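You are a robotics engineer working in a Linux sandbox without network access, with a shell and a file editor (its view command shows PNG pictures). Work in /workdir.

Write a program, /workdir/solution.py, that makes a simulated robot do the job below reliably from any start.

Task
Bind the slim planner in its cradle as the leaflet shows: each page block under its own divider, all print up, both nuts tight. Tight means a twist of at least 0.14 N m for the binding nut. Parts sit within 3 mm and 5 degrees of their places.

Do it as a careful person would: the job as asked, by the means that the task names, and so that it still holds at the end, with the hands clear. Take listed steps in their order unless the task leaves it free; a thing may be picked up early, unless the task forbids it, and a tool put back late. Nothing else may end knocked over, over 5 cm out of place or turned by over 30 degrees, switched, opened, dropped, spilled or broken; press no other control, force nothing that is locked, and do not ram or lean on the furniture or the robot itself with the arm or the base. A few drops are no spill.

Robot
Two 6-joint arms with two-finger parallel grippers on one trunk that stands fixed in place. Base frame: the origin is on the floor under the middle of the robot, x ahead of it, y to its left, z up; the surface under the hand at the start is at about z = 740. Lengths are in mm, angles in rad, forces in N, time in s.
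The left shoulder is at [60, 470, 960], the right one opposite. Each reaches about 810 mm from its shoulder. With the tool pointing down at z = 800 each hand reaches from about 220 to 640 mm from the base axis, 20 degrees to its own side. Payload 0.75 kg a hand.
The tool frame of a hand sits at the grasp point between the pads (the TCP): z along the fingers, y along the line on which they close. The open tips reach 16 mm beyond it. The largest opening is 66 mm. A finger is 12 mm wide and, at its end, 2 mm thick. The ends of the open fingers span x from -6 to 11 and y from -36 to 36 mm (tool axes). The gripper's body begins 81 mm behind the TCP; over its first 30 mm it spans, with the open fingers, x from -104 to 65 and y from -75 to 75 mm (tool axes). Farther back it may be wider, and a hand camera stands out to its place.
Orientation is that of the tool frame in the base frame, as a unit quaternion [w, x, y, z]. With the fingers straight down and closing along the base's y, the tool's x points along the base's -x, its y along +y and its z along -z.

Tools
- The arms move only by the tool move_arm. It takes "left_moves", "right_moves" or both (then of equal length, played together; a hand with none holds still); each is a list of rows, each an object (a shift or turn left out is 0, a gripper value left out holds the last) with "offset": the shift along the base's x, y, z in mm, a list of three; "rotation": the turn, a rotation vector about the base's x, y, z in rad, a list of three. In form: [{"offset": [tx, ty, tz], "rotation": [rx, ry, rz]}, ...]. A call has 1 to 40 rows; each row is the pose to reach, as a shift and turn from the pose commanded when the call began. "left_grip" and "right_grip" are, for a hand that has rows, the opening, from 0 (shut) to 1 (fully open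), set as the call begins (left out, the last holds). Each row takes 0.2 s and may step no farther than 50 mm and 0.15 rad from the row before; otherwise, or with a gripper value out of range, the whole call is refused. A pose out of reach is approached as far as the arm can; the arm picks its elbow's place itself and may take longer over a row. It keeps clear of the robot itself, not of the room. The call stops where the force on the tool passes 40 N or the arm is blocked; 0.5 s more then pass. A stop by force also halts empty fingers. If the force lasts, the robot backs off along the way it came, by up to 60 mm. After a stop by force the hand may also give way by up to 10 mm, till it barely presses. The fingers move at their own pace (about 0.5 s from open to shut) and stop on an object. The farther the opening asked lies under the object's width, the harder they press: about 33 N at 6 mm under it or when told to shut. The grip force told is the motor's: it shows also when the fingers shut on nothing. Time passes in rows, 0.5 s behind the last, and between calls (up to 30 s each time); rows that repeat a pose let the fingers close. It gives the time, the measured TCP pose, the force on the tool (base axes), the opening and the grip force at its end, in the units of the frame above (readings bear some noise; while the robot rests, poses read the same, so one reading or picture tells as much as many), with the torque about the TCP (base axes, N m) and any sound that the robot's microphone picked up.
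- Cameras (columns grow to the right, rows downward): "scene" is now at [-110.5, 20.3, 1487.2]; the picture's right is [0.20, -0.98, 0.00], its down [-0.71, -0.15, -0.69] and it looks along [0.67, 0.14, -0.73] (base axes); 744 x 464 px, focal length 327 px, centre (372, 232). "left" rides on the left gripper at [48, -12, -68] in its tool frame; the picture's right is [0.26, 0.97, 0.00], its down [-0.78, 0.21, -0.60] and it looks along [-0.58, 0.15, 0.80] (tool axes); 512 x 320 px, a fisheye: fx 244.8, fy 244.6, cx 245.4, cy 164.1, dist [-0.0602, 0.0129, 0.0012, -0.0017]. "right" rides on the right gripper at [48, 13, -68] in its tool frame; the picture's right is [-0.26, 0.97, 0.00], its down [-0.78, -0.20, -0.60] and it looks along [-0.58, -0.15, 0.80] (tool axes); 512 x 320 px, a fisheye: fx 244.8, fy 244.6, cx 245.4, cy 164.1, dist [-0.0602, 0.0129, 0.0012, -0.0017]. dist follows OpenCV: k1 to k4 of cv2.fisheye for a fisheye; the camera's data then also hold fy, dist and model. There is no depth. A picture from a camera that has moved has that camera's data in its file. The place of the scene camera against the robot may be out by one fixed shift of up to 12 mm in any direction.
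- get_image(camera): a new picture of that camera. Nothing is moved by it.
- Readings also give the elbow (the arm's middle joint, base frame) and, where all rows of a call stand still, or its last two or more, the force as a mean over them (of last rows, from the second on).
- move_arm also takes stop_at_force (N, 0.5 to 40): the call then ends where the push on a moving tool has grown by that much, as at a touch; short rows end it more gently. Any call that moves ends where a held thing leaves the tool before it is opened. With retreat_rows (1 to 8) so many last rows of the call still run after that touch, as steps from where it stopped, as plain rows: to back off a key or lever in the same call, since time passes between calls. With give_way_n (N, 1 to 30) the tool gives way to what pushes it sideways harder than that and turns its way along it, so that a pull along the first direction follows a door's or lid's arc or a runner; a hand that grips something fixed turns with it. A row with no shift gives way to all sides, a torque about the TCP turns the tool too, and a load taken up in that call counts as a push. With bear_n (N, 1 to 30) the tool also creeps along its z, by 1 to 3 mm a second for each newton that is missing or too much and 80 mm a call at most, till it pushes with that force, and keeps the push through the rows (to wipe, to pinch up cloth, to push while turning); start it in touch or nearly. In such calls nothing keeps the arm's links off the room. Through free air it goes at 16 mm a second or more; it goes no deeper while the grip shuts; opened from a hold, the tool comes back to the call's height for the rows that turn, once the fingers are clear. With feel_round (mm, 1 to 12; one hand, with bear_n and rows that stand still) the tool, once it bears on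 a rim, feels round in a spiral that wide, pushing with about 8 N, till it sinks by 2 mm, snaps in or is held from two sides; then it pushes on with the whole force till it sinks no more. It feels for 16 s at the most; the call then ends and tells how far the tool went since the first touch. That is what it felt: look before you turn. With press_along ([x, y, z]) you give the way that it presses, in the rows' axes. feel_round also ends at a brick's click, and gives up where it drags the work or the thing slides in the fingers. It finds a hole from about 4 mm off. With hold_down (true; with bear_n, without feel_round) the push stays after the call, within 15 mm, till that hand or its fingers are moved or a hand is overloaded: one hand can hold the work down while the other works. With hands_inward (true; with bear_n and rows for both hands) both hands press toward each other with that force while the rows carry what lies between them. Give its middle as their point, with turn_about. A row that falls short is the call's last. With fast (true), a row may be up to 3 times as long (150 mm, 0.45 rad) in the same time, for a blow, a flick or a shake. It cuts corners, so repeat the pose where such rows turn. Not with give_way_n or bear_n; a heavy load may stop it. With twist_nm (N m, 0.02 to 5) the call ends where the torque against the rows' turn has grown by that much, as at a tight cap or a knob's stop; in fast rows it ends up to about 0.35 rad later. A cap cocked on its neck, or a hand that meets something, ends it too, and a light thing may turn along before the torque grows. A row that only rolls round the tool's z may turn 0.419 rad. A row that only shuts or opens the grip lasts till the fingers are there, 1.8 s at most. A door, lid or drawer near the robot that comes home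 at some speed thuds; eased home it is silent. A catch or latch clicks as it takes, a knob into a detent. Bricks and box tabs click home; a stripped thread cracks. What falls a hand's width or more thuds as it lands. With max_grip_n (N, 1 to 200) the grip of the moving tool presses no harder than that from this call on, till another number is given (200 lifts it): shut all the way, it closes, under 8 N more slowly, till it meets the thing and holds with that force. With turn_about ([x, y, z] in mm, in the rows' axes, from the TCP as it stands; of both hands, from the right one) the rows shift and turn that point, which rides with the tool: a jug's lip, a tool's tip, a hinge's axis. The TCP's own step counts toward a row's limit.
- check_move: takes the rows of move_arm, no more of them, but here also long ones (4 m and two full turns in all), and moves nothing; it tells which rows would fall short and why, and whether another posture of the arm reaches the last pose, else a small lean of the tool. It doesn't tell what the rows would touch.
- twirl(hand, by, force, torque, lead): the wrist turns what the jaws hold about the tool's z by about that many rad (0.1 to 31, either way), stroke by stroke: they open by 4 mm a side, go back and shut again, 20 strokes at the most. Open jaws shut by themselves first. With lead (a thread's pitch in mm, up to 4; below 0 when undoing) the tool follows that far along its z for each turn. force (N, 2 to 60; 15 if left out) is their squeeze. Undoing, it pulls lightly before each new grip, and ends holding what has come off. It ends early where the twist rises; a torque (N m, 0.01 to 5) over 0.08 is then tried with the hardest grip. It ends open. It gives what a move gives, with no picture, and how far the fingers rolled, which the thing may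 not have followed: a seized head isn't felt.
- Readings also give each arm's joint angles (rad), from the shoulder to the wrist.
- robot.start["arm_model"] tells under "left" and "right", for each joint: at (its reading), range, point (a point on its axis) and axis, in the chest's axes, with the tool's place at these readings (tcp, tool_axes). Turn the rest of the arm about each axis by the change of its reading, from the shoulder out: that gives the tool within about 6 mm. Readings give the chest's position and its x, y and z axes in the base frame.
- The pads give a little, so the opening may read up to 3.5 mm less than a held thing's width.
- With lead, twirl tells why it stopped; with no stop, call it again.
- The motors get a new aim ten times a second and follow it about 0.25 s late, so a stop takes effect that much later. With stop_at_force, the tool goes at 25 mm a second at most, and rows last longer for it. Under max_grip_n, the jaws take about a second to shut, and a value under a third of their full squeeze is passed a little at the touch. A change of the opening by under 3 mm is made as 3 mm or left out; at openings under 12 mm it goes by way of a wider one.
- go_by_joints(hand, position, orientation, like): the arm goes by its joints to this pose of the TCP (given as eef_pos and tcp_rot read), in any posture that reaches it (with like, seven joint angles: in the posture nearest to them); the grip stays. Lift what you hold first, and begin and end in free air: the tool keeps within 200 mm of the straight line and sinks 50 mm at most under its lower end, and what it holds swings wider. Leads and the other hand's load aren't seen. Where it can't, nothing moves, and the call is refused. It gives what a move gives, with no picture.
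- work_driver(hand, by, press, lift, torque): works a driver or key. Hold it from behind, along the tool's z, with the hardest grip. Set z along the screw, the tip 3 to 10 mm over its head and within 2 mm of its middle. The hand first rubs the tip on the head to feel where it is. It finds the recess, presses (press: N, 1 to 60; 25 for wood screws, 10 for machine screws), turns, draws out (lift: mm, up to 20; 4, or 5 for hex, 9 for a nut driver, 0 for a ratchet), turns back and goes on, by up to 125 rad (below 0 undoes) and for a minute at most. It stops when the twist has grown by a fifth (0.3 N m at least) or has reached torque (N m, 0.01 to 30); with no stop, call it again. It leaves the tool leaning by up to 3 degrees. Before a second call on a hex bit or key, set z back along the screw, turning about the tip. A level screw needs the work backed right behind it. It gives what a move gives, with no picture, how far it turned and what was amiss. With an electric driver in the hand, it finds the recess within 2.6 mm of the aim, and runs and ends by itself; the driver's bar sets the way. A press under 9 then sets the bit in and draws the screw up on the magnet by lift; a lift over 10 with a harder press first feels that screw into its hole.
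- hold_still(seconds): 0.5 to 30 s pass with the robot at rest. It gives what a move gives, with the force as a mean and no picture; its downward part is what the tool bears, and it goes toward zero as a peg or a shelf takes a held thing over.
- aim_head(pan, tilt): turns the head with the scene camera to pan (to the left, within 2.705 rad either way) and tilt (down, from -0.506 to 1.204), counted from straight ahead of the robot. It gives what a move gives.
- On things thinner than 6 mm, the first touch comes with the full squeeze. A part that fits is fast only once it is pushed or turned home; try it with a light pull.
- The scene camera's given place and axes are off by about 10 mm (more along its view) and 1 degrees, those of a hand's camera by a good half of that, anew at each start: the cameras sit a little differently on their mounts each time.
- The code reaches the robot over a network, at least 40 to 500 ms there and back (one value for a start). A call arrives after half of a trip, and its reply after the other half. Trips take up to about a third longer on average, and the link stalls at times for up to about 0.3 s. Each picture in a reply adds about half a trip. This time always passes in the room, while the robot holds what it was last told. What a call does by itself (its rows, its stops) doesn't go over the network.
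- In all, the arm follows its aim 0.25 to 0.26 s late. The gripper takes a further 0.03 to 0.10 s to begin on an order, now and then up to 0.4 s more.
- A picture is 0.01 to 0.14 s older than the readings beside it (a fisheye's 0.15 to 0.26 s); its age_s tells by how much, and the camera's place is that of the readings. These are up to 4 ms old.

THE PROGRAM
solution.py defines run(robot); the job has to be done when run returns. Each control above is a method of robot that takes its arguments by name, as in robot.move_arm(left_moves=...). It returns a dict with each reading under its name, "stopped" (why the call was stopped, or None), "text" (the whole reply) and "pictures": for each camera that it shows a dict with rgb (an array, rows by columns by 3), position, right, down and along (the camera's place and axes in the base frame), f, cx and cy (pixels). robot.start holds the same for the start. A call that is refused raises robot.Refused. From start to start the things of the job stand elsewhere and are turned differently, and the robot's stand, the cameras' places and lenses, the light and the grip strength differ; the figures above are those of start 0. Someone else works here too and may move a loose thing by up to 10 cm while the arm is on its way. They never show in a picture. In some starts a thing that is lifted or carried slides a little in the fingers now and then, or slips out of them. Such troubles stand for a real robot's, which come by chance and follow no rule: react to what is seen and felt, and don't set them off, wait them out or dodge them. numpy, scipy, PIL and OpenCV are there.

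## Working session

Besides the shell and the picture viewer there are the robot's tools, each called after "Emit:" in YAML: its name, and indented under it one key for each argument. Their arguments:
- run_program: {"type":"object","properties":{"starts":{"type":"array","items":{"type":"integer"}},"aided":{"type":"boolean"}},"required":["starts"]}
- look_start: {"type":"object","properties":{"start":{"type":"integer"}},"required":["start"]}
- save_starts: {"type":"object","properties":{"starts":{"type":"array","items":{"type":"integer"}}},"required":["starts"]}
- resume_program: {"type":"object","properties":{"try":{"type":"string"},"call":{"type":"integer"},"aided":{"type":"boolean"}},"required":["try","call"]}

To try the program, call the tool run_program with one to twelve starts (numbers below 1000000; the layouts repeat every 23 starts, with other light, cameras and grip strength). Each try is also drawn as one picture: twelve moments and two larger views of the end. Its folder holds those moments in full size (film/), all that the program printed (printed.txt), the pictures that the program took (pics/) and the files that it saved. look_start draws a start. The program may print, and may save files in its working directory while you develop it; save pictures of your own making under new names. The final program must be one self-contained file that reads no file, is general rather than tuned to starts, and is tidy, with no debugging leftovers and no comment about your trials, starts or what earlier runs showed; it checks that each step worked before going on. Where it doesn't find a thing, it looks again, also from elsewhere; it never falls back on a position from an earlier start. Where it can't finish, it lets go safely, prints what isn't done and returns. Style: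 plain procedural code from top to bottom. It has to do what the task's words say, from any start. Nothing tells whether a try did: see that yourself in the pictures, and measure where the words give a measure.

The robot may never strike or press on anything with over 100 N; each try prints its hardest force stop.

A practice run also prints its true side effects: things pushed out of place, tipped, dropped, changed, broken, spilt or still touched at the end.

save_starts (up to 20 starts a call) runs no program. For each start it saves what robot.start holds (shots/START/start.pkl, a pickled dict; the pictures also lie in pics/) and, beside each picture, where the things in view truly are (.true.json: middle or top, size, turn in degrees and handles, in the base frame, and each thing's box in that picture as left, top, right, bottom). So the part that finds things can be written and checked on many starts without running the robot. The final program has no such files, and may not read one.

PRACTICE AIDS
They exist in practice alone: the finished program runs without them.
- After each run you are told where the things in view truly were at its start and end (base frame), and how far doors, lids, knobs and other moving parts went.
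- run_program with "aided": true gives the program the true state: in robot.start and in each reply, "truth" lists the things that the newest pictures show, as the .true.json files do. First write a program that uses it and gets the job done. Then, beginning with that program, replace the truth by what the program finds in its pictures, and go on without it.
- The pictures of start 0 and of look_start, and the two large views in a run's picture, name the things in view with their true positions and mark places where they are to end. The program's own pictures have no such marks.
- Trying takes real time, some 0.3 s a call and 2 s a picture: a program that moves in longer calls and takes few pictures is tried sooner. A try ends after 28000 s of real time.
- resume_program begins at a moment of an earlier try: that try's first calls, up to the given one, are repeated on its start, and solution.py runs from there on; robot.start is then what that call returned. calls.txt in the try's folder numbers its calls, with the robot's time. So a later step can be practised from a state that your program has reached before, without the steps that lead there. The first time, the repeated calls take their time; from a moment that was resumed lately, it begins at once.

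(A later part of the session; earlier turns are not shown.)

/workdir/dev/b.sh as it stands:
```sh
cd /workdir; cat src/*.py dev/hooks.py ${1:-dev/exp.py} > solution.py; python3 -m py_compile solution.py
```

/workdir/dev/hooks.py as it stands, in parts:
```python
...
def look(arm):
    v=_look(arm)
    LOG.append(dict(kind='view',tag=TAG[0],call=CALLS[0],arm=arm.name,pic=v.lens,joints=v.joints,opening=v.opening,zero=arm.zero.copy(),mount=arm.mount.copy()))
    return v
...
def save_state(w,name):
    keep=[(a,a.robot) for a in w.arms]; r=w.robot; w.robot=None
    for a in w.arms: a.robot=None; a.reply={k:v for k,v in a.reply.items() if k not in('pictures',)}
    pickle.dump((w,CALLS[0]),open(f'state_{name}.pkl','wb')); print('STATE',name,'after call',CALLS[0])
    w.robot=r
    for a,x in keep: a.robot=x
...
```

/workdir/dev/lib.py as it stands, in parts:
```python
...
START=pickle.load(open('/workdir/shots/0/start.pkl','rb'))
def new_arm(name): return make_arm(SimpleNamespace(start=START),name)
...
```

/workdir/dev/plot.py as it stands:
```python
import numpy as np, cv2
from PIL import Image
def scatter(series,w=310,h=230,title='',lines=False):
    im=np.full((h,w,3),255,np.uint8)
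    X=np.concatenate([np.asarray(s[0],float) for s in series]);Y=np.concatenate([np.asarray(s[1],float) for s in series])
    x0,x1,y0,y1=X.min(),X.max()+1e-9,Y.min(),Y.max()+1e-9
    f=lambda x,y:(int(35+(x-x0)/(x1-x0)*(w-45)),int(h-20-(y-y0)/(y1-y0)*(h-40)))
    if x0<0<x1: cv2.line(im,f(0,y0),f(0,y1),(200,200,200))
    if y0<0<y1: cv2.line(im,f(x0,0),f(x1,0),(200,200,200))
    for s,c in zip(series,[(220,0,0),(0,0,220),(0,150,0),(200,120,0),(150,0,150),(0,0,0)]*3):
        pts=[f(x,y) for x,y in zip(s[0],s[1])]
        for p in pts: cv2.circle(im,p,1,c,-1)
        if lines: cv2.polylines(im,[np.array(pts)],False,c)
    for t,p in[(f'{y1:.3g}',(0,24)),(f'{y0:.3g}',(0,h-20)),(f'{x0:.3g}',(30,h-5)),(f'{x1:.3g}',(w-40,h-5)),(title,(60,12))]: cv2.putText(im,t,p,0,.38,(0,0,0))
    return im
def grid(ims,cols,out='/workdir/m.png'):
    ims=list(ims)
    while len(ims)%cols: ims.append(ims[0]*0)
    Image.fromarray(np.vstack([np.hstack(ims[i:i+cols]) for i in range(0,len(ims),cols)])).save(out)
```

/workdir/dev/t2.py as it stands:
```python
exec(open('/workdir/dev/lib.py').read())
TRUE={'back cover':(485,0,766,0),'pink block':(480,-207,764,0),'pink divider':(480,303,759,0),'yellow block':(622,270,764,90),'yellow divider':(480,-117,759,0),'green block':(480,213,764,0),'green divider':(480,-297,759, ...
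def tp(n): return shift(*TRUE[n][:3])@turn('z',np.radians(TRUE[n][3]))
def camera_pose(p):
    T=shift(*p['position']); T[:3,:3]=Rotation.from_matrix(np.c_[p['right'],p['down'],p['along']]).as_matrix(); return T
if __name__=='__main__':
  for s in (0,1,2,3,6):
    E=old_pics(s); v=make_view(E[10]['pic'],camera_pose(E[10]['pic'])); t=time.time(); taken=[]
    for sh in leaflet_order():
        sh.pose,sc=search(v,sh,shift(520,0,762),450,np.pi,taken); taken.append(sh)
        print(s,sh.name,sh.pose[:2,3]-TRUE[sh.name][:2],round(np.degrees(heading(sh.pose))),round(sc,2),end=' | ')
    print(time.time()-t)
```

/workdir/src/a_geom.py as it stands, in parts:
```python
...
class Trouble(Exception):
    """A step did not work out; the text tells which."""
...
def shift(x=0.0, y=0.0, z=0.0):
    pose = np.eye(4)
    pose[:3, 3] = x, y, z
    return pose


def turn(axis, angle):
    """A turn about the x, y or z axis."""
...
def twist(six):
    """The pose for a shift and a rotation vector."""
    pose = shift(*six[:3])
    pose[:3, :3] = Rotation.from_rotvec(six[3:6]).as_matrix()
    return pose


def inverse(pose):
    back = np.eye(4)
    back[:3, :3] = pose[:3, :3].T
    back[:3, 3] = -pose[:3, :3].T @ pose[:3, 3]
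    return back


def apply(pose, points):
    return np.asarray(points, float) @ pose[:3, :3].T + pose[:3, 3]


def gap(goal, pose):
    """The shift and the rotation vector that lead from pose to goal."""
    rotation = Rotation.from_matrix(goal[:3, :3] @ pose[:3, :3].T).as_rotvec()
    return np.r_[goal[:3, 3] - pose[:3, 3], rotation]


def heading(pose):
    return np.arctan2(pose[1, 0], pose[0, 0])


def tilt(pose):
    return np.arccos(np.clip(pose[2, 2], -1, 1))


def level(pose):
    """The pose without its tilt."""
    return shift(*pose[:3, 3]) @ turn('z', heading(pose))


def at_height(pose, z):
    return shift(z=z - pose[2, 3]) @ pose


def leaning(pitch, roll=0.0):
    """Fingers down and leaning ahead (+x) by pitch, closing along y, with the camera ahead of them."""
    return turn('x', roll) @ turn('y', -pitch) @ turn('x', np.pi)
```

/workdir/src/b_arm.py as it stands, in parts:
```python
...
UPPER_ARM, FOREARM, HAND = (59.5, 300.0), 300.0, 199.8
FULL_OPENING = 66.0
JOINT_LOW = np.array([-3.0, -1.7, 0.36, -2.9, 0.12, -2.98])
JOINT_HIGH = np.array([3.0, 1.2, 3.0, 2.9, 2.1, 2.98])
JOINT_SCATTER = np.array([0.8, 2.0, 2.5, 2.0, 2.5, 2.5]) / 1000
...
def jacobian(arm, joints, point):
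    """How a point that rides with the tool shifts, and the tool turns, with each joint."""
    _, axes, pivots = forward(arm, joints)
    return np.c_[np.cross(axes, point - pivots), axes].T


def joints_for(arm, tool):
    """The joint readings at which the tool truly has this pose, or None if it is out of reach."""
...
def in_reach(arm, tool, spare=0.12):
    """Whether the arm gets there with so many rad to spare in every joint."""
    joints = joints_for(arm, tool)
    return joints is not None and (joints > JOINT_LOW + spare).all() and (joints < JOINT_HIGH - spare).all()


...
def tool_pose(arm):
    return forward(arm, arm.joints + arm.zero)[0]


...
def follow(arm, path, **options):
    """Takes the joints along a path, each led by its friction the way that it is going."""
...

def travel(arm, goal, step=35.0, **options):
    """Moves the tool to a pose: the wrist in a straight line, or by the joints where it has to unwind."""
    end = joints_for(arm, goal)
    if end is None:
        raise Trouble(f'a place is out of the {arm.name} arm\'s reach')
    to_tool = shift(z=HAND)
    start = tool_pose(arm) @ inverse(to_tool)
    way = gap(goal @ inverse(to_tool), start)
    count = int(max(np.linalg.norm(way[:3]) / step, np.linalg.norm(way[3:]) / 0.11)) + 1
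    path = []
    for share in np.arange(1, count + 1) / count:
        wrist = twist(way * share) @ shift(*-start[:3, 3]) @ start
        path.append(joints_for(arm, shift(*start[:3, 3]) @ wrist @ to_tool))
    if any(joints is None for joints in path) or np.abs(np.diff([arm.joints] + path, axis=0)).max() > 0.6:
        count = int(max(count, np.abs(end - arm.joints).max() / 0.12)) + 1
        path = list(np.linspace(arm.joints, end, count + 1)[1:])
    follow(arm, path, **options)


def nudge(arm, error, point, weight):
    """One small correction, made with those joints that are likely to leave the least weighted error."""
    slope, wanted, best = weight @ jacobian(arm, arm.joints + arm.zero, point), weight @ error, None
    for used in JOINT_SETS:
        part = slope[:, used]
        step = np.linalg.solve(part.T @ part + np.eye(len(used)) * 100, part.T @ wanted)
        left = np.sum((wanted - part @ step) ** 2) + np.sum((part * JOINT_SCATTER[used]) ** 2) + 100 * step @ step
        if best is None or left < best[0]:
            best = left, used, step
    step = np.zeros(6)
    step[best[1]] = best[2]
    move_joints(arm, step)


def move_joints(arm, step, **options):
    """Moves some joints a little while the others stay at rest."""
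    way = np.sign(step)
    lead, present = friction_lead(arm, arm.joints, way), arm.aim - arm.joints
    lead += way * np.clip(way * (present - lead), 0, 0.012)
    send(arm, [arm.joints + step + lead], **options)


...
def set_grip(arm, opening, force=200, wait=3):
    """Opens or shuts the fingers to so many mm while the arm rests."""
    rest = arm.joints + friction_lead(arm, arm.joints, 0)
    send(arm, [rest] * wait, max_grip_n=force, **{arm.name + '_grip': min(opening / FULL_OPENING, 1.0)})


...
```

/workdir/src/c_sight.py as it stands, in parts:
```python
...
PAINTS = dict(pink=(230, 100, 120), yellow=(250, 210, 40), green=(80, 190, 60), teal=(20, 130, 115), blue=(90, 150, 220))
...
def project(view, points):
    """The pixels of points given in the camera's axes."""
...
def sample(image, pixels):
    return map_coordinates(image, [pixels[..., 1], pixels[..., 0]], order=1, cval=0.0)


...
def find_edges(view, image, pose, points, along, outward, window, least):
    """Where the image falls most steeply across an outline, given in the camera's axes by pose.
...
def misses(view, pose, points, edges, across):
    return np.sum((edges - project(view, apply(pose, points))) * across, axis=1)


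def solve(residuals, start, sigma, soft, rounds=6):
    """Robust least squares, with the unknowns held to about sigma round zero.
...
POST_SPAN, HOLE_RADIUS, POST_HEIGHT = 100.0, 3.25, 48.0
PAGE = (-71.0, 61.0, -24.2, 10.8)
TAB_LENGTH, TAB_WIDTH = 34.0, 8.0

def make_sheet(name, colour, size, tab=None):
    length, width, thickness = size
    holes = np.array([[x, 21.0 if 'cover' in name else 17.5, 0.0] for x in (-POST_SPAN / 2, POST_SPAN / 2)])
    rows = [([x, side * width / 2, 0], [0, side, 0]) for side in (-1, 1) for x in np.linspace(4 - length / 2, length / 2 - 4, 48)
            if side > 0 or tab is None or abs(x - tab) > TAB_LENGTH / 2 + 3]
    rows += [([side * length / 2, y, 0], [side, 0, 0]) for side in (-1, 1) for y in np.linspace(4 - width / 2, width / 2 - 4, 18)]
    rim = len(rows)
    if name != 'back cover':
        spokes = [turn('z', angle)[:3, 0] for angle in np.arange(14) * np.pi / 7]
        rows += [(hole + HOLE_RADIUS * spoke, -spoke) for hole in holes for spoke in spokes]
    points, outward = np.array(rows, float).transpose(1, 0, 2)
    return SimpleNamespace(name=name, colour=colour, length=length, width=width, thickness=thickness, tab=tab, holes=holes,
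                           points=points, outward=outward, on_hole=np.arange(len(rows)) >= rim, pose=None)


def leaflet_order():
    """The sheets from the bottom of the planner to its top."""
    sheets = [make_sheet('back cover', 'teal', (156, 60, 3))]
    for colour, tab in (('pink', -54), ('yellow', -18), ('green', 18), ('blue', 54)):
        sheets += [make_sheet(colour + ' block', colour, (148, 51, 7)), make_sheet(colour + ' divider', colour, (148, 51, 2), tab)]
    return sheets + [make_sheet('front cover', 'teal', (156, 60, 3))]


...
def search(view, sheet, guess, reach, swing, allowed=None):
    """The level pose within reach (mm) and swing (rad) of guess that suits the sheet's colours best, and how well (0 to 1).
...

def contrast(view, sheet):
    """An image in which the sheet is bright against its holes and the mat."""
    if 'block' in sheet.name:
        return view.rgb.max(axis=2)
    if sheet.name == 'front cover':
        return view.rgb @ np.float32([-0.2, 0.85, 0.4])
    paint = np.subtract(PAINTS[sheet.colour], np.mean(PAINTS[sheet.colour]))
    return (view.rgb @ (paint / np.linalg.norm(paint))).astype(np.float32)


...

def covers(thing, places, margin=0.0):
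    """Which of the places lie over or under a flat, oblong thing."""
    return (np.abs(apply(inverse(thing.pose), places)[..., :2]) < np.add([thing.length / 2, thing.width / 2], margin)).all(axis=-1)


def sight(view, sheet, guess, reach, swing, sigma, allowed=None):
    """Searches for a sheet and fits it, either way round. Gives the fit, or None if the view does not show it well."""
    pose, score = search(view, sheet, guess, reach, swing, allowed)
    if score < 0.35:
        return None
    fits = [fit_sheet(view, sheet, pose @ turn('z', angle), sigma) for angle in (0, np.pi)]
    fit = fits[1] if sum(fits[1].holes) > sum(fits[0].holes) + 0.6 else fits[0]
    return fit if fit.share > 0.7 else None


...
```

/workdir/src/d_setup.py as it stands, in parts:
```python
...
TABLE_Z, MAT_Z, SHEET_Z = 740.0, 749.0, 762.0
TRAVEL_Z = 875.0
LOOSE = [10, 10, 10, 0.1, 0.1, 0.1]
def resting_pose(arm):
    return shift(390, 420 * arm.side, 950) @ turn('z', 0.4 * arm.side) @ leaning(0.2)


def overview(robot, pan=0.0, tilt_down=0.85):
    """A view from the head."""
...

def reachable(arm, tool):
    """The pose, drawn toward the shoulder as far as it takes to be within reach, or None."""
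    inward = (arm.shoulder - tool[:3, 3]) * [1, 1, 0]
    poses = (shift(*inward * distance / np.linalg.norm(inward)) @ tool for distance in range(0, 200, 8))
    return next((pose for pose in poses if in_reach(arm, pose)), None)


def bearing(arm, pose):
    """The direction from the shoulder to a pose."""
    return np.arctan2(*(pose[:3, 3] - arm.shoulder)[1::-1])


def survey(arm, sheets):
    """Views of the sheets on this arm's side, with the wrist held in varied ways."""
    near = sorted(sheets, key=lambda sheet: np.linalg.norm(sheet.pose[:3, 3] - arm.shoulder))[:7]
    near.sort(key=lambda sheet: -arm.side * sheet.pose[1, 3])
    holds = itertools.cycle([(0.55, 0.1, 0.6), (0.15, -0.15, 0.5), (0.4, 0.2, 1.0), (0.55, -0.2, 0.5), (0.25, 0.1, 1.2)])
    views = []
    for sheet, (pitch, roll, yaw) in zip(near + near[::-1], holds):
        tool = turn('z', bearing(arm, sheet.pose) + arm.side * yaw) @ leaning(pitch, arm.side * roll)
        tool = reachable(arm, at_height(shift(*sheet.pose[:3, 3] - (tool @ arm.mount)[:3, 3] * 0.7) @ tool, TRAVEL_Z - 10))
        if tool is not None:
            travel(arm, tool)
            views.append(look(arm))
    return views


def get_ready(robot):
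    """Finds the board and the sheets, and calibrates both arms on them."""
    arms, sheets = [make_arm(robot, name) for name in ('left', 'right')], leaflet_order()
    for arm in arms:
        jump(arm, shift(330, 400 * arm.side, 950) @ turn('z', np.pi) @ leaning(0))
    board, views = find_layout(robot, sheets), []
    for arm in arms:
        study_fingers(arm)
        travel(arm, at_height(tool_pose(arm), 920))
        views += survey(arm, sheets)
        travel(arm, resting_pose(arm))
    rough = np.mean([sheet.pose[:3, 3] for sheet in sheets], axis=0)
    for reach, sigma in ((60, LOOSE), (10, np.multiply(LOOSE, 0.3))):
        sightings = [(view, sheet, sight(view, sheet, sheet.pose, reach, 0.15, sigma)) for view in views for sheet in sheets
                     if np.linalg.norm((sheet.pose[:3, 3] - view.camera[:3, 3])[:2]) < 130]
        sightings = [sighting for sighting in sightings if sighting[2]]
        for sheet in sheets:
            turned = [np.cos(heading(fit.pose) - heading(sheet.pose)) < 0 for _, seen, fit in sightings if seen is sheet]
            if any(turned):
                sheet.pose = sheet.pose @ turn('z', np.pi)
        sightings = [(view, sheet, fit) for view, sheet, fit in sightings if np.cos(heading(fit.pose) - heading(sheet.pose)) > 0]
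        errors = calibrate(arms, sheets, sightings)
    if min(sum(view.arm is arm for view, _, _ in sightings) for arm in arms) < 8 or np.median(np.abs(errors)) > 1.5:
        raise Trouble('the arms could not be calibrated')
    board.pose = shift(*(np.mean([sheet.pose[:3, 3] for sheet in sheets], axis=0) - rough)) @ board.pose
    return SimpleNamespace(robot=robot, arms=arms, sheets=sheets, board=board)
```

View /workdir/m.png

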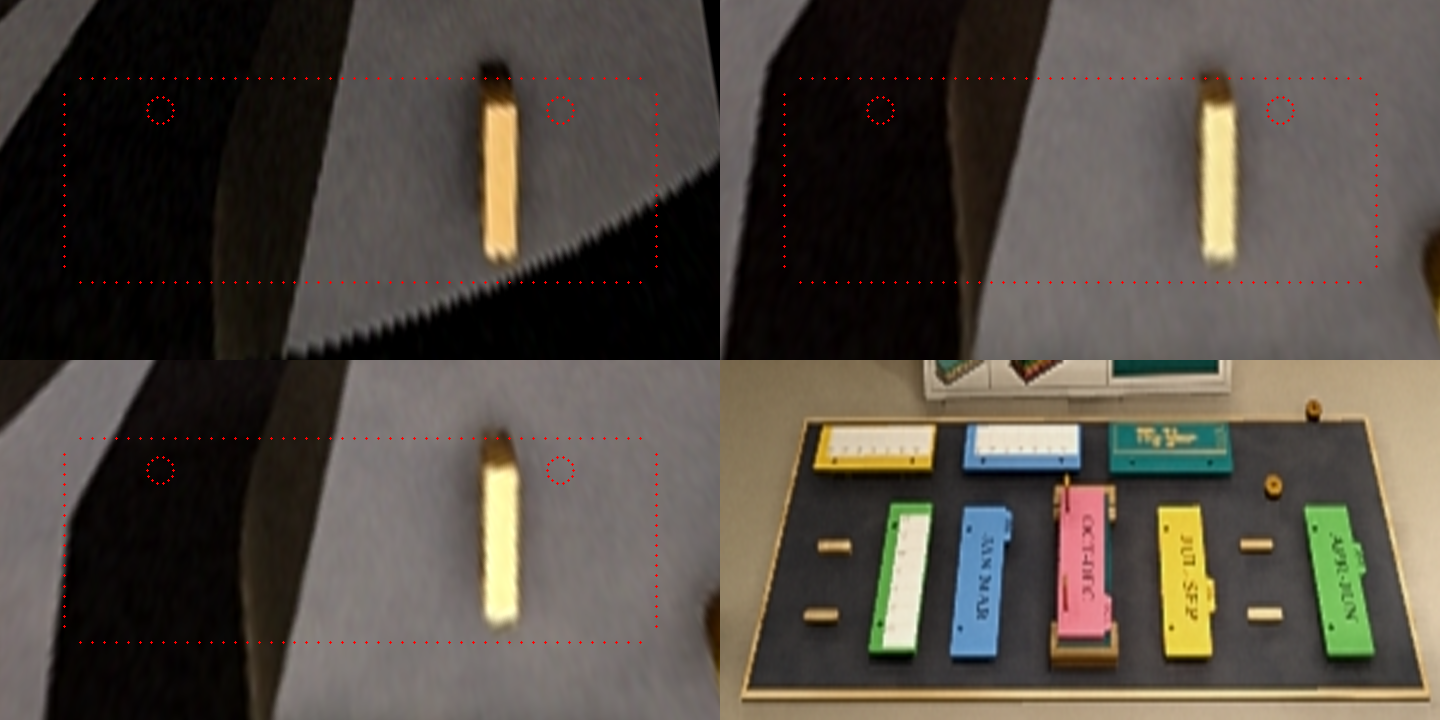

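```bash
cd /workdir && python3 - <<'EOF'
s=open('/workdir/src/c_sight.py').read()
a=s.index("def make_sheet"); b=s.index("def leaflet_order")
s=s[:a]+'''def oblong(left, right, low, high):
    """Points on an oblong's sides, each with its outward direction."""
    rows = [([x, y, 0], [0, out, 0]) for y, out in ((low, -1), (high, 1)) for x in np.arange(left + 4, right - 3.9, 3.5)]
    return rows + [([x, y, 0], [out, 0, 0]) for x, out in ((left, -1), (right, 1)) for y in np.arange(low + 3, high - 2.9, 2.5)]


def make_sheet(name, colour, size, tab=None):
    length, width, thickness = size
    holes = np.array([[x, 21.0 if 'cover' in name else 17.5, 0.0] for x in (-POST_SPAN / 2, POST_SPAN / 2)])
    spokes = [turn('z', angle)[:3, 0] for angle in np.arange(14) * np.pi / 7]
    features = {'rim': oblong(-length / 2, length / 2, -width / 2, width / 2)}
    if tab is not None:
        features['rim'] = [(at, out) for at, out in features['rim'] if out[1] >= 0 or abs(at[0] - tab) > TAB_LENGTH / 2 + 3]
    if 'block' in name:
        features = {'rim': [(at, out) for at, out in features['rim'] if out[1] >= 0], 'page': oblong(*PAGE)}
    if name != 'back cover':
        features['hole'] = [(hole + HOLE_RADIUS * spoke, -spoke) for hole in holes for spoke in spokes]
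    points, outward = np.array(sum(features.values(), []), float).transpose(1, 0, 2)
    kind = np.array([kind for kind, rows in features.items() for _ in rows])
    return SimpleNamespace(name=name, colour=colour, length=length, width=width, thickness=thickness, tab=tab, holes=holes,
                           points=points, outward=outward, kind=kind, pose=None)


'''+s[b:]
a=s.index("def contrast"); b=s.index("def covers")
s=s[:a]+'''def contrast(view, sheet, stacked):
    """An image in which the sheet is bright against its holes and what lies round it."""
    if stacked and sheet.colour != 'teal':
        return 60 * view.maps[sheet.colour]
    if sheet.name == 'front cover':
        return view.rgb @ np.float32([-0.2, 0.85, 0.4])
    paint = np.subtract(PAINTS[sheet.colour], np.mean(PAINTS[sheet.colour]))
    return view.rgb @ np.float32(paint / np.linalg.norm(paint))


def fit_sheet(view, sheet, guess, sigma, windows=(9, 5, 3, 2), stacked=False):
    """Fits the sheet's outline and holes, with its pose held to about sigma (in its own axes) round guess.

    Gives the pose, the share of the outline in view that agrees, the same for the holes, and the information on the pose."""
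    start, change, on_page = inverse(view.camera) @ guess, np.zeros(7), sheet.kind == 'page'
    along = np.cross(sheet.outward, [0, 0, 1])
    layers = [(~on_page, contrast(view, sheet, stacked))] + [(on_page, view.rgb.min(axis=2))] * int(on_page.any())
    pixels, across, found = np.zeros((len(along), 2)), np.zeros((len(along), 2)), np.zeros(len(along), bool)
    for window in windows:
        pose = start @ twist(change)
        for own, image in layers:
            pixels[own], across[own], found[own] = find_edges(view, image, pose, sheet.points[own], along[own],
                                                              sheet.outward[own], window, 4)
        expected = project(view, apply(pose, sheet.points))
        flank = -misses(view, pose, sheet.points - [0, 0, sheet.thickness], expected, across)
        shown = (sample(view.clear, expected) > 0.99) & ((flank < 0.7) | (sheet.kind != 'rim'))
        used = shown & found

        def residuals(seven):
            return (misses(view, start @ twist(seven), sheet.points[used], pixels[used], across[used]) - seven[6]) / 0.5

        change, left, information = solve(residuals, change, [*sigma, 0.3], window / 2.5)
    good = np.zeros(len(used), bool)
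    good[used] = np.abs(left) < 1.8
    information = information[:6, :6] - np.outer(information[6, :6], information[6, :6]) / (information[6, 6] + 0.3 ** -2)
    return SimpleNamespace(pose=guess @ twist(change), share=good.sum() / max(shown.sum(), 0.4 * len(shown)),
                           holes=np.sum(good & (sheet.kind == 'hole')) / 28, information=information)


'''+s[b:]
s=s.replace("fit = fits[1] if sum(fits[1].holes) > sum(fits[0].holes) + 0.6 else fits[0]","fit = fits[1] if fits[1].holes > fits[0].holes + 0.3 else fits[0]")
open('/workdir/src/c_sight.py','w').write(s)

s=open('/workdir/src/b_arm.py').read()
a=s.index("def travel"); b=s.index("def nudge")
s=s[:a]+'''def travel(arm, goal, step=35.0, **options):
    """Moves the tool to a pose with the wrist in a straight line, turning it the way round that its joints allow."""
    end = joints_for(arm, goal)
    if end is None:
        raise Trouble(f'a place is out of the {arm.name} arm\\'s reach')
    start = tool_pose(arm)
    wrists = apply(start, [0, 0, -HAND]), apply(goal, [0, 0, -HAND])
    leans = [turn('z', -heading(pose)) @ shift(*-pose[:3, 3]) @ pose for pose in (start, goal)]
    lean = gap(leans[1], leans[0])
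    short = (heading(goal) - heading(start) + np.pi) % (2 * np.pi) - np.pi
    for swing in (short, short - 2 * np.pi * np.sign(short)):
        count = int(max(np.linalg.norm(wrists[1] - wrists[0]) / step, np.hypot(swing, np.linalg.norm(lean)) / 0.11)) + 1
        path = [joints_for(arm, shift(*wrists[0] + share * (wrists[1] - wrists[0])) @ turn('z', heading(start) + share * swing)
                           @ twist(share * lean) @ leans[0] @ shift(z=HAND)) for share in np.arange(1, count + 1) / count]
        path = [joints for joints in path if joints is not None]
        if np.abs(np.diff([arm.joints] + path, axis=0)).max() < 1.0:
            return follow(arm, path, **options)
    follow(arm, np.linspace(arm.joints, end, int(np.abs(end - arm.joints).max() / 0.08) + 2)[1:], **options)


'''+s[b:]
open('/workdir/src/b_arm.py','w').write(s)

s=open('/workdir/src/d_setup.py').read()
s=s.replace("""    board.pose = shift(*(np.mean([sheet.pose[:3, 3] for sheet in sheets], axis=0) - rough)) @ board.pose
    return SimpleNamespace(robot=robot, arms=arms, sheets=sheets, board=board)""","""    head_fix = shift(*(np.mean([sheet.pose[:3, 3] for sheet in sheets], axis=0) - rough))
    board.pose = head_fix @ board.pose
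    rests = [sheet.pose @ shift(z=-sheet.thickness) for sheet in sheets[1:]]
    return SimpleNamespace(robot=robot, arms=arms, back=sheets[0], loose=sheets[1:], bound=[], nuts=[], board=board,
                           rests=rests, head_fix=head_fix)""")
open('/workdir/src/d_setup.py','w').write(s)
EOF
cat > src/e_sheets.py <<'EOF'


# ---------------------------------------------------------------- keeping clear

FINGER_TIP = np.array([0.0, 0.0, 16.0])
FINGER_POINTS = np.array([[x, y, z] for z, xs, ys in ((16, (-3, 4, 10), (0, 3)), (6, (-6, 3, 11), (0, 7)), (-8, (-10, 2, 14), (1, 13)),
                                                      (-24, (-15, 2, 18), (2, 20))) for x in xs for y in ys])
BODY_POINTS = np.array([[x, y, -81] for x in np.linspace(-104, 65, 12) for y in np.linspace(-75, 75, 11)])


def box(pose, length, width):
    """Something in the way that reaches up to its pose."""
    return SimpleNamespace(pose=pose, length=length, width=width)


def stack_top(work):
    return work.back.pose @ shift(z=sum(sheet.thickness for sheet in work.bound))


def obstacles(work, but=None):
    things = [box(work.back.pose @ shift(z=3), 174, 80), box(stack_top(work), 156, 68)]
    things += [box(work.back.pose @ shift(*post + [0, 0, POST_HEIGHT]), 16, 16) for post in work.back.holes]
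    things += [box(rest @ shift(x), 8, 40) for rest in work.rests for x in (-35, 35)]
    things += [box(nut.pose, 22, 22) for nut in work.nuts if nut is not but]
    return things + [box(sheet.pose, sheet.length, sheet.width + 8 * bool(sheet.tab)) for sheet in work.loose if sheet is not but]


def is_clear(tool, opening, things):
    """Whether the fingers and the gripper's body keep off these things and off the board."""
    fingers = FINGER_POINTS + [0, opening / 2, 0]
    body = apply(tool, BODY_POINTS)
    points = np.r_[apply(tool, np.r_[fingers, fingers * [1, -1, 1]]), body - [0, 0, 4]]
    return body[:, 2].min() > MAT_Z + 10 and not any(
        np.any(covers(thing, points, 1.0) & (apply(inverse(thing.pose), points)[:, 2] < 0)) for thing in things)


def rise(arm, height=TRAVEL_Z):
    if tool_pose(arm)[2, 3] < height - 8:
        travel(arm, reachable(arm, at_height(tool_pose(arm), height), 0.03))


def hover(work, arm, tool):
    """Goes to a pose from above, once the other arm is out of the way."""
    for other in work.arms:
        if other is not arm:
            park(other)
    if np.linalg.norm(gap(tool, tool_pose(arm))[:2]) > 25 or np.linalg.norm(gap(tool, tool_pose(arm))[3:]) > 0.3:
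        rise(arm)
        travel(arm, reachable(arm, at_height(tool, max(TRAVEL_Z, tool[2, 3])), 0.03))
    travel(arm, reachable(arm, tool, 0.03))


def park(arm):
    if np.linalg.norm(gap(resting_pose(arm), tool_pose(arm))[:3]) > 40:
        rise(arm)
        travel(arm, resting_pose(arm))


# ---------------------------------------------------------------- handling the sheets

LYING = [6, 6, 2, 0.003, 0.003, 0.1]
IN_HAND = [4, 1.5, 3, 0.03, 0.08, 0.02]
SHEET_GRIP_N = 14


def seat(work, sheet, planner):
    """Where the sheet belongs on top of the stack, with the back cover at the pose planner."""
    return planner @ shift(*work.back.holes[0] - sheet.holes[0] + [0, 0, sheet.thickness]) @ inverse(work.back.pose) @ stack_top(work)


def edge_grips(sheet, room):
    """Ways to take a sheet by its long edges, the best first, as the tool's pose in the sheet's axes.

    The fingertips can go down by room mm from its face."""
    options = itertools.product((1, -1), (6, 13, -4, -14, -24, -34, -44, 24, 36), (0.52, 0.57, 0.35, 0.15), (0, 0.04, -0.04, 0.08, -0.08))
    grips = []
    for way, x, pitch, roll in sorted(options, key=lambda o: abs(o[1] - 4) + 40 * abs(o[2] - 0.52) + 300 * abs(o[3])):
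        depth = min(max(sheet.thickness + 0.5, 5.5) + 25 * abs(roll), max(room - 2 - 33 * abs(roll), sheet.thickness * (roll == 0)))
        on_tab = sheet.tab is not None and -14 - TAB_LENGTH / 2 < x - way * sheet.tab < 10 + TAB_LENGTH / 2
        if not on_tab and (roll == 0 or depth - 30 * abs(roll) > 4):
            grips.append(turn('z', np.pi * (way < 0)) @ shift(x, 0, -depth) @ leaning(pitch, roll) @ shift(*-FINGER_TIP))
    return grips


def ways_to_take(work, sheet, pose):
    """The arms and grips with which the sheet can be taken at this pose."""
    things = obstacles(work, sheet)
    arms = sorted(work.arms, key=lambda arm: np.linalg.norm(pose[:3, 3] - arm.shoulder))
    for grip in edge_grips(sheet, pose[2, 3] - floor_at(work, pose[:3, 3])):
        for arm in arms:
            if in_reach(arm, pose @ grip, 0.08) and is_clear(pose @ grip, FULL_OPENING, things):
                yield arm, grip


def floor_at(work, place):
    return work.board.pose[2, 3] - (0 if covers(work.board, place) else MAT_Z - TABLE_Z)


def suits_posts(work, arm, sheet, grip):
    """Whether a sheet in this grip can be put over the posts."""
    tool = seat(work, sheet, work.back.pose) @ grip
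    return (abs(grip[2, 1]) < 0.03 and abs(apply(grip, FINGER_TIP)[0]) < 26 and grip[0, 0] > 0.82
            and in_reach(arm, tool, 0.08) and in_reach(arm, at_height(tool, TRAVEL_Z), 0.08))


def free_rests(work, sheet):
    """The poses in which the sheet could lie on rests that nothing else takes up, and be bound from there."""
    others = [thing for thing in work.loose + work.nuts if thing is not sheet]
    poses = [rest @ turn('z', angle) @ shift(z=sheet.thickness) for rest in work.rests for angle in (0, np.pi)
             if not any(covers(box(rest, 200, 100), thing.pose[:3, 3]) for thing in others)]
    return [pose for pose in poses if np.linalg.norm(pose[:3, 3] - sheet.pose[:3, 3]) > 1
            and any(suits_posts(work, arm, sheet, grip) for arm, grip in itertools.islice(ways_to_take(work, sheet, pose), 12))]


def best_rest(work, arm, sheet, grip, rests):
    """The one of these rests to which this grip carries the sheet with the least motion, or None."""
    things, start = obstacles(work, sheet), joints_for(arm, sheet.pose @ grip)
    rests = [rest for rest in rests if in_reach(arm, rest @ grip) and is_clear(rest @ grip, FULL_OPENING, things)]
    return min(rests, key=lambda rest: np.abs(joints_for(arm, rest @ grip) - (arm.joints if start is None else start)).sum(), default=None)


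def plan_move(work, sheet):
    """The arm and grip to take a sheet with, and the rest to bring it to first if it cannot go straight to the posts."""
    ways = list(ways_to_take(work, sheet, sheet.pose))
    for arm, grip in ways:
        if suits_posts(work, arm, sheet, grip):
            return arm, grip, None
    rests = free_rests(work, sheet)
    for arm, grip in ways:
        rest = best_rest(work, arm, sheet, grip, rests)
        if rest is not None:
            return arm, grip, rest
    raise Trouble(f'no grip reaches the {sheet.name}')


def see_lying(view, sheet, guess, reach, swing, allowed=None):
    """The pose of a sheet that lies level or, failing that, aslant; None if it is not seen."""
    level_fit, free_fit = (sight(view, sheet, guess, reach, swing, sigma, allowed) for sigma in (LYING, LOOSE))
    if free_fit and (not level_fit or tilt(free_fit.pose) > 0.03 or abs(free_fit.pose[2, 3] - level_fit.pose[2, 3]) > 2):
        return free_fit.pose
    return level_fit and level(level_fit.pose)


def off_planner(work, sheet):
    """Tells the places where a sheet is not mistaken for the leaflet or the back cover."""
    return lambda places: covers(work.board, places, 60) & ~(covers(work.back, places, 3) & (sheet.colour == 'teal'))


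def relocate(work, sheet):
    """Looks for a sheet from the head, and then closely."""
    for arm in work.arms:
        park(arm)
    for pan, tilt_down in ((0, 0.85), (0.2, 0.95), (-0.2, 0.95)):
        view = overview(work.robot, pan, tilt_down)
        view.camera = work.head_fix @ view.camera
        pose, score = search(view, sheet, at_height(work.board.pose, SHEET_Z), 450, np.pi, off_planner(work, sheet))
        arm = min(work.arms, key=lambda arm: np.linalg.norm(pose[:3, 3] - arm.shoulder))
        for yaw in (0.6, -0.6) if score > 0.3 else ():
            hover(work, arm, viewpoint(arm, pose, 0.5, 0, yaw))
            found = see_lying(look(arm), sheet, pose, 50, np.pi, off_planner(work, sheet))
            if found is not None:
                sheet.pose = found
                return
        park(arm)
    raise Trouble(f'the {sheet.name} is not to be found')


def approach(work, sheet):
    """Brings an open hand just over the sheet, wherever that lies now. Gives the plan for moving it."""
    for _ in range(6):
        arm, grip, rest = plan_move(work, sheet)
        hover(work, arm, shift(z=45) @ sheet.pose @ grip)
        for height in (14, None):
            found = see_lying(look(arm), sheet, sheet.pose, 24, 0.3)
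            moved = found is None or np.linalg.norm(gap(found, sheet.pose) * [1, 1, 1, 80, 80, 80]) > 10
            if found is None:
                relocate(work, sheet)
            else:
                sheet.pose = found
            if moved:
                break
            if height is None:
                return arm, grip, rest
            above = reachable(arm, shift(z=height) @ sheet.pose @ grip, 0)
            travel(arm, above)
            settle(arm, above, (1.2, 4, 0.02, 0.02))
    raise Trouble(f'the {sheet.name} does not stay in place')


def see_held(arm, sheet, held):
    """The pose of the held sheet in the tool's axes, or None if the hand has lost it."""
    view = look(arm)
    guess = tool_pose(arm) @ held
    if abs(arm.opening - sheet.width) > 5:
        return None
    fit = fit_sheet(view, sheet, guess, IN_HAND, (7, 4, 3, 2))
    if fit.share < 0.8:
        slips = [shift(x, 0, z) @ turn('y', pitch) for x in (0, -7, 7) for z in (0, -4) for pitch in (0, -0.15, 0.15, -0.35, 0.35)]
        fit = max((fit_sheet(view, sheet, guess @ slip, IN_HAND) for slip in slips), key=lambda fit: fit.share + 0.3 * fit.holes)
    return inverse(tool_pose(arm)) @ fit.pose if fit.share > 0.55 else None


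def take(arm, sheet, grip):
    """Grips the sheet under the hand and lifts it. Gives its pose in the tool's axes."""
    travel(arm, sheet.pose @ grip)
    settle(arm, sheet.pose @ grip, (1.3, 1.0, 0.015, 0.02))
    set_grip(arm, 0, SHEET_GRIP_N, wait=6)
    if abs(arm.opening - sheet.width) > 3:
        raise Trouble(f'the fingers did not get the {sheet.name} by its edges')
    held = inverse(tool_pose(arm)) @ sheet.pose
    rise(arm, tool_pose(arm)[2, 3] + 30)
    return checked_hold(arm, sheet, held)


def checked_hold(arm, sheet, held):
    held = see_held(arm, sheet, held)
    if held is None:
        raise Trouble(f'the {sheet.name} slipped out')
    return held


def lay_down(work, arm, sheet, grip, held, rest):
    """Lays the held sheet on a pair of rests and lets go."""
    hover(work, arm, shift(z=35) @ rest @ grip)
    held = checked_hold(arm, sheet, held)
    tool = reachable(arm, shift(*(rest[:3, 3] - (rest @ grip @ held)[:3, 3]) * [1, 1, 0]) @ rest @ grip, 0)
    for height, tolerance in ((12, (2, 4, 0.03, 0.03)), (1.5, (2.5, 1.5, 0.03, 0.03))):
        travel(arm, shift(z=height) @ tool)
        settle(arm, shift(z=height) @ tool, tolerance, tries=5)
    set_grip(arm, FULL_OPENING)
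    sheet.pose = at_height(level(tool_pose(arm) @ held), rest[2, 3])
    rise(arm, tool_pose(arm)[2, 3] + 45)


def see_planner(work, arm):
    """Keeps where this arm finds the back cover from the poses in which it puts sheets on."""
    found = []
    for x, y, z in ((0, 3, 0), (6, -3, 10)):
        hover(work, arm, work.back.pose @ shift(x, y, POST_HEIGHT + 8 + z) @ leaning(0.52) @ shift(*-FINGER_TIP))
        fit = sight(look(arm), work.back, work.back.pose, 12, 0.1, [4, 4, 1, 0.002, 0.002, 0.05])
        if fit:
            found.append(gap(level(fit.pose), work.back.pose))
    if not found:
        raise Trouble('the back cover is not seen in its cradle')
    change = np.mean(found, axis=0)
    arm.planner = shift(*change[:3]) @ work.back.pose @ turn('z', change[5])


def start_on_posts(arm, sheet, held, tips):
    """Lines the holes up over the posts' tips and dips the sheet by the shoulder alone. Gives its hold, and whether it went on."""
    holes = shift(0, sheet.holes[0, 1], -sheet.thickness)
    arc = jacobian(arm, arm.joints + arm.zero, tips[:3, 3])[:3, 1]
    above = shift(*arc / arc[2] * 7) @ tips
    for _ in range(4):
        travel(arm, above @ inverse(held @ holes))
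        settle(arm, above, (0.5, 2.5, 0.015, 0.008), held @ holes, 25, on_arc=True)
        before, held = held, checked_hold(arm, sheet, held)
        if np.abs(apply(held, sheet.holes) - apply(before, sheet.holes)).max() < 0.9:
            break
    for _ in range(3):
        height = (tool_pose(arm) @ held @ holes)[2, 3] - tips[2, 3]
        if height > -5:
            move_joints(arm, np.array([0, (height + 7) / -arc[2], 0, 0, 0, 0]))
    held = checked_hold(arm, sheet, held)
    ends = apply(inverse(tips) @ tool_pose(arm) @ held, sheet.holes - [0, 0, sheet.thickness])
    return held, ends[:, 2].max() < -3 and np.abs(ends[:, 1]).max() < 4 and abs(ends[:, 0].mean()) < 4


def thread(work, arm, sheet, held):
    """Puts the held sheet over both posts, lowers it to the stack and lets go. Gives its hold if it is still in the hand."""
    place, holes = seat(work, sheet, arm.planner), shift(0, sheet.holes[0, 1], -sheet.thickness)
    tips = at_height(place @ holes, arm.planner[2, 3] + POST_HEIGHT)
    for x, y in ((0, 0), (0, 0), (1, 0), (-1, 0), (0, 1), (0, -1)):
        hover(work, arm, shift(z=25) @ tips @ inverse(held @ holes))
        held = checked_hold(arm, sheet, held)
        if not suits_posts(work, arm, sheet, inverse(held)):
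            return held
        held, started = start_on_posts(arm, sheet, held, tips @ shift(x, y))
        if started:
            break
    else:
        rise(arm)
        return held
    release = max(0, -apply(inverse(held), FINGER_TIP)[2] - sheet.thickness) + 2
    for _ in range(6):
        height = (tool_pose(arm) @ held)[2, 3] - place[2, 3]
        if height < release + 1.5:
            break
        travel(arm, shift(z=max(release, height - 14)) @ place @ inverse(held), step=4)
    set_grip(arm, FULL_OPENING)
    sheet.pose = place
    rise(arm, tool_pose(arm)[2, 3] + 40)
    return None


def lies_on_stack(work, arm, sheet):
    place = seat(work, sheet, arm.planner)
    fit = fit_sheet(look(arm), sheet, place, [2, 2, 4, 0.05, 0.03, 0.02], (5, 3, 2), stacked=True)
    off = gap(fit.pose, place)
    print('   on stack', sheet.name, off[:3], np.degrees(off[3:]), fit.share)
    return fit.share > 0.5 and np.hypot(*off[:2]) < 3 and abs(off[2]) < 4 and np.linalg.norm(off[3:]) < 0.08


def bind_sheet(work, sheet):
    for _ in range(8):
        arm, grip, rest = approach(work, sheet)
        try:
            held = take(arm, sheet, grip)
            if rest is None:
                held = thread(work, arm, sheet, held)
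                if held is None and lies_on_stack(work, arm, sheet):
                    work.loose.remove(sheet)
                    work.bound.append(sheet)
                    return
                rest = None if held is None else best_rest(work, arm, sheet, grip, free_rests(work, sheet))
            if rest is not None:
                lay_down(work, arm, sheet, grip, held, rest)
        except Trouble as trouble:
            print(f'Trying again: {trouble}.')
            set_grip(arm, FULL_OPENING)
            rise(arm)
    raise Trouble(f'the {sheet.name} could not be put on the posts')
EOF
python3 - <<'EOF'
s=open('/workdir/src/d_setup.py').read()
s=s.replace('''def reachable(arm, tool):
    """The pose, drawn toward the shoulder as far as it takes to be within reach, or None."""''','''def reachable(arm, tool, spare=0.12):
    """The pose, drawn toward the shoulder as far as it takes to be within reach, or None."""''')
s=s.replace("for distance in range(0, 200, 8))\n    return next((pose for pose in poses if in_reach(arm, pose)), None)","for distance in range(0, 240, 3))\n    return next((pose for pose in poses if in_reach(arm, pose, spare)), None)")
s=s.replace('''def survey(arm, sheets):''','''def viewpoint(arm, pose, pitch, roll, yaw):
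    """A tool pose whose camera stands over a place, or as near to that as the arm reaches."""
    tool = turn('z', bearing(arm, pose) + arm.side * yaw) @ leaning(pitch, arm.side * roll)
    return reachable(arm, at_height(shift(*pose[:3, 3] - (tool @ arm.mount)[:3, 3] * 0.7) @ tool, TRAVEL_Z - 10))


def survey(arm, sheets):''')
s=s.replace("""    for sheet, (pitch, roll, yaw) in zip(near + near[::-1], holds):
        tool = turn('z', bearing(arm, sheet.pose) + arm.side * yaw) @ leaning(pitch, arm.side * roll)
        tool = reachable(arm, at_height(shift(*sheet.pose[:3, 3] - (tool @ arm.mount)[:3, 3] * 0.7) @ tool, TRAVEL_Z - 10))
""","""    for sheet, hold in zip(near + near[::-1], holds):
        tool = viewpoint(arm, sheet.pose, *hold)
""")
open('/workdir/src/d_setup.py','w').write(s)
s=open('/workdir/src/b_arm.py').read()
s=s.replace("    end = joints_for(arm, goal)\n    if end is None:","    end = None if goal is None else joints_for(arm, goal)\n    if end is None:")
open('/workdir/src/b_arm.py','w').write(s)
EOF
cat >> dev/hooks.py <<'EOF'
def traced(name,fmt=None):
    f=globals()[name]
    def g(*a,**k):
        old=TAG[0]; TAG[0]=name
        try: r=f(*a,**k)
        finally: TAG[0]=old
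        if fmt:
            try: print(f'  [{CALLS[0]}] {name}',fmt(r,*a,**k))
            except Exception as e: print('fmt',name,repr(e))
        return r
    globals()[name]=g
traced('approach',lambda r,w,s:f'{s.name} {r[0].name} at {six(s.pose)} tip {apply(r[1],FINGER_TIP)} rest {None if r[2] is None else six(r[2])[[0,1,5]]}')
traced('see_held',lambda r,a,s,h:'LOST open %.1f'%a.opening if r is None else f'{six(inverse(h)@r)} open {a.opening}')
traced('start_on_posts',lambda r,a,s,h,t:f'{r[1]} {six(inverse(t)@tool_pose(a)@r[0]@shift(0,s.holes[0,1],-s.thickness))}')
traced('see_planner',lambda r,w,a:f'{six(inverse(w.back.pose)@a.planner)}')
traced('relocate',lambda r,w,s:f'{six(s.pose)}')
traced('lies_on_stack'); traced('lay_down',lambda r,*a:'')
_settle=settle
def settle(arm,goal,tol,held=np.eye(4),tries=10,**k):
    c=CALLS[0]; r=_settle(arm,goal,tol,held,tries,**k)
    if not r: print(f'  [{CALLS[0]}] settle failed',tol,six(inverse(goal)@tool_pose(arm)@held))
    return r
EOF
cat > dev/exp.py <<'EOF'
def main(robot):
    t=time.time(); w=get_ready(robot)
    for a in w.arms: see_planner(w,a)
    save_state(w,'ready')
    for i,s in enumerate(list(w.loose)):
        bind_sheet(w,s); save_state(w,f's{i}')
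    for a in w.arms: park(a)
    overview(robot); save_state(w,'stack')
EOF
sh dev/b.sh; cat > dev/t8.py <<'EOF'
exec(open('/workdir/dev/t2.py').read().split("if __name__")[0])
def six(p):
    g=gap(p,np.eye(4)); return np.r_[g[:3],np.degrees(g[3:])]
sheets=leaflet_order()
for sh in sheets: sh.pose=tp(sh.name)
w=SimpleNamespace(arms=[new_arm('left'),new_arm('right')],back=sheets[0],loose=sheets[1:],bound=[],nuts=[],board=box(shift(525,0,749)@turn('z',np.pi/2),760,300),rests=[s.pose@shift(z=-s.thickness) for s in sheets[1:]])
for sh in list(w.loose):
    while 1:
        t=time.time(); a,g,r=plan_move(w,sh); print(sh.name,a.name,apply(g,FINGER_TIP),g[0,0].round(2),g[2,0].round(2),g[2,1].round(2),joints_for(a,sh.pose@g),None if r is None else (six(r),joints_for(a,r@g)),round(time.time()-t,2))
        if r is None: break
        sh.pose=r
    w.loose.remove(sh); w.bound.append(sh)
EOF
python3 dev/t8.py; python3 dev/t4.py 0 2>&1 | head -30
```

```text
pink block right [ 6.   0.  -7.5] 0.87 0.5 0.0 [ 0.69  0.61  1.83 -0.87  0.43 -1.7 ] None 0.28
pink divider left [ 6.   0.  -5.5] 0.87 0.5 0.0 [ 0.48  0.51  2.06 -1.17  0.25 -1.56] None 0.14
yellow block left [-6.   0.  -7.5] -0.87 0.5 0.0 [0.17 1.07 0.88 0.56 1.16 1.53] (array([480., 303., 764.,   0.,   0.,   0.]), array([0.31, 0.97, 1.08, 0.15, 1.59, 0.27])) 0.19
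yellow block left [ 6.   0.  -7.5] 0.87 0.5 0.0 [ 0.48  0.5   2.06 -1.14  0.26 -1.59] None 0.3
yellow divider right [13.   0.  -5.5] 0.87 0.5 0.0 [ 0.83  0.77  1.5  -0.69  0.61 -1.8 ] None 0.04
green block left [ 6.   0.  -7.5] 0.87 0.5 0.0 [ 0.68  0.6   1.85 -0.88  0.42 -1.69] None 0.25
green divider right [-14.    0.   -5.5] 0.87 0.5 0.0 [ 0.52  0.48  2.12 -1.28  0.26 -1.41] None 0.07
0 55 69 rms 0.3957501347671067 0.0 3.579150915145874 1.320535659790039
0 66 77 rms 0.34961619059469656 0.0 3.8319873809814453 1.474607229232788
[-10.59  -0.04  -0.67  17.99  43.87 -20.26] [ 0.2  -0.09 -0.03 -0.4  -2.68 -0.7 ]
[ 8.31 -0.85  2.86 -4.03  5.29 16.92] [-0.06  0.05  0.07  0.8   0.58  0.08]
Traceback (most recent call last):
  File "/workdir/dev/t4.py", line 22, in <module>
    print('  ',sh.name,len(f),gap(sh.pose,tp(sh.name))[[0,1,2,5]]*[1,1,1,1000],'bias %.2f'%np.mean([x.bias for x in f]),'share %.2f'%np.mean([x.share for x in f]),'holes %.2f'%np.mean([x.holes for x in f]))
                                                                                                    ^^^^^^
AttributeError: 'types.SimpleNamespace' object has no attribute 'bias'Traceback (most recent call last):
  File "/workdir/dev/t8.py", line 9, in <module>
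    t=time.time(); a,g,r=plan_move(w,sh); print(sh.name,a.name,apply(g,FINGER_TIP),g[0,0].round(2),g[2,0].round(2),g[2,1].round(2),joints_for(a,sh.pose@g),None if r is None else (six(r),joints_for(a,r@g)),round(time.time()-t,2))
                         ~~~~~~~~~^^^^^^
  File "<string>", line 827, in plan_move
Trouble: no grip reaches the blue block
```

```bash
cd /workdir && python3 -c "
exec(open('dev/lib.py').read())
print(START['arm_model']['left']['range'])
"; grep -l "check_move" runs/*/calls.txt; cat dev/kin.py | head -40
```

```text
[[-3.05433, 3.05433], [-1.81514, 1.22173], [0.0, 0.0], [0.03491, 3.10669], [-3.05433, 3.05433], [-1.8326, 2.19911], [-3.05433, 3.05433]]
import numpy as np
from scipy.spatial.transform import Rotation as Rot
def rot(ax,a): return Rot.from_rotvec(np.array(ax,float)*a).as_matrix()
def poe(m,q,chest=np.array([0,0,960.])):
    R=np.eye(3);t=np.zeros(3)
    for j in range(7):
        ax=np.array(m['axis'][j]);
        if not ax.any(): continue
        Rj=rot(ax/np.linalg.norm(ax),q[j]-m['at'][j]);p=np.array(m['point'][j])
        t=t+R@(p-Rj@p);R=R@Rj
    return R@np.array(m['tcp'])+t+chest, R@np.array(m['tool_axes']).T
```

```bash
cd /workdir && python3 - <<'EOF'
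s=open('/workdir/src/e_sheets.py').read()
s=s.replace("""    options = itertools.product((1, -1), (6, 13, -4, -14, -24, -34, -44, 24, 36), (0.52, 0.57, 0.35, 0.15), (0, 0.04, -0.04, 0.08, -0.08))
""","""    options = itertools.product((1, -1), (6, 13, -4, -14, -24, -34, -44, -52, -60, 24, 36), (0.52, 0.58, 0.35, 0.15),
                                (0, 0.04, -0.04, 0.08, -0.08, 0.12, -0.12))
""")
s=s.replace("depth - 30 * abs(roll) > 4)","depth - 30 * abs(roll) > 3.5)")
s=s.replace("if in_reach(arm, pose @ grip, 0.08) and","if in_reach(arm, pose @ grip, 0.04) and")
open('/workdir/src/e_sheets.py','w').write(s)
s=open('/workdir/src/b_arm.py').read()
s=s.replace("JOINT_HIGH = np.array([3.0, 1.2, 3.0","JOINT_HIGH = np.array([3.0, 1.22, 3.0")
open('/workdir/src/b_arm.py','w').write(s)
EOF
python3 dev/t8.py; sh dev/b.sh
```

```text
pink block right [ 6.   0.  -7.5] 0.87 0.5 0.0 [ 0.69  0.61  1.83 -0.87  0.43 -1.7 ] None 0.46
pink divider left [ 6.   0.  -5.5] 0.87 0.5 0.0 [ 0.48  0.51  2.06 -1.17  0.25 -1.56] None 0.15
yellow block left [-6.   0.  -7.5] -0.87 0.5 0.0 [0.17 1.07 0.88 0.56 1.16 1.53] (array([480., 303., 764.,   0.,   0.,   0.]), array([0.31, 0.97, 1.08, 0.15, 1.59, 0.27])) 0.32
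yellow block left [ 6.   0.  -7.5] 0.87 0.5 0.0 [ 0.48  0.5   2.06 -1.14  0.26 -1.59] None 0.48
yellow divider right [13.   0.  -5.5] 0.87 0.5 0.0 [ 0.83  0.77  1.5  -0.69  0.61 -1.8 ] None 0.06
green block left [ 6.   0.  -7.5] 0.87 0.5 0.0 [ 0.68  0.6   1.85 -0.88  0.42 -1.69] None 0.41
green divider right [-14.    0.   -5.5] 0.87 0.5 0.0 [ 0.52  0.48  2.12 -1.28  0.26 -1.41] None 0.09
blue block left [44.   -0.   -9.04] -0.84 0.54 -0.12 [0.4  1.17 0.69 0.58 1.01 1.68] (array([480., 213., 764.,   0.,   0., 180.]), array([ 0.82,  0.56,  1.98, -1.13,  0.55, -1.37])) 0.22
blue block left [ 6.   0.  -7.5] 0.87 0.5 0.0 [0.46 1.12 0.77 0.22 1.73 0.44] None 0.38
blue divider left [ 6.   0.  -5.5] 0.87 0.5 0.0 [ 0.83  0.75  1.55 -0.71  0.6  -1.77] None 0.1
front cover right [-44.     0.    -6.36] 0.87 0.5 0.08 [0.36 1.17 0.67 0.52 1.09 1.71] (array([ 480., -117.,  760.,    0.,    0.,    0.]), array([ 0.94,  0.71,  1.63, -0.77,  0.69, -1.64])) 0.23
front cover right [ 6.   0.  -5.5] 0.87 0.5 0.0 [ 0.84  0.75  1.53 -0.7   0.61 -1.77] None 0.19
```

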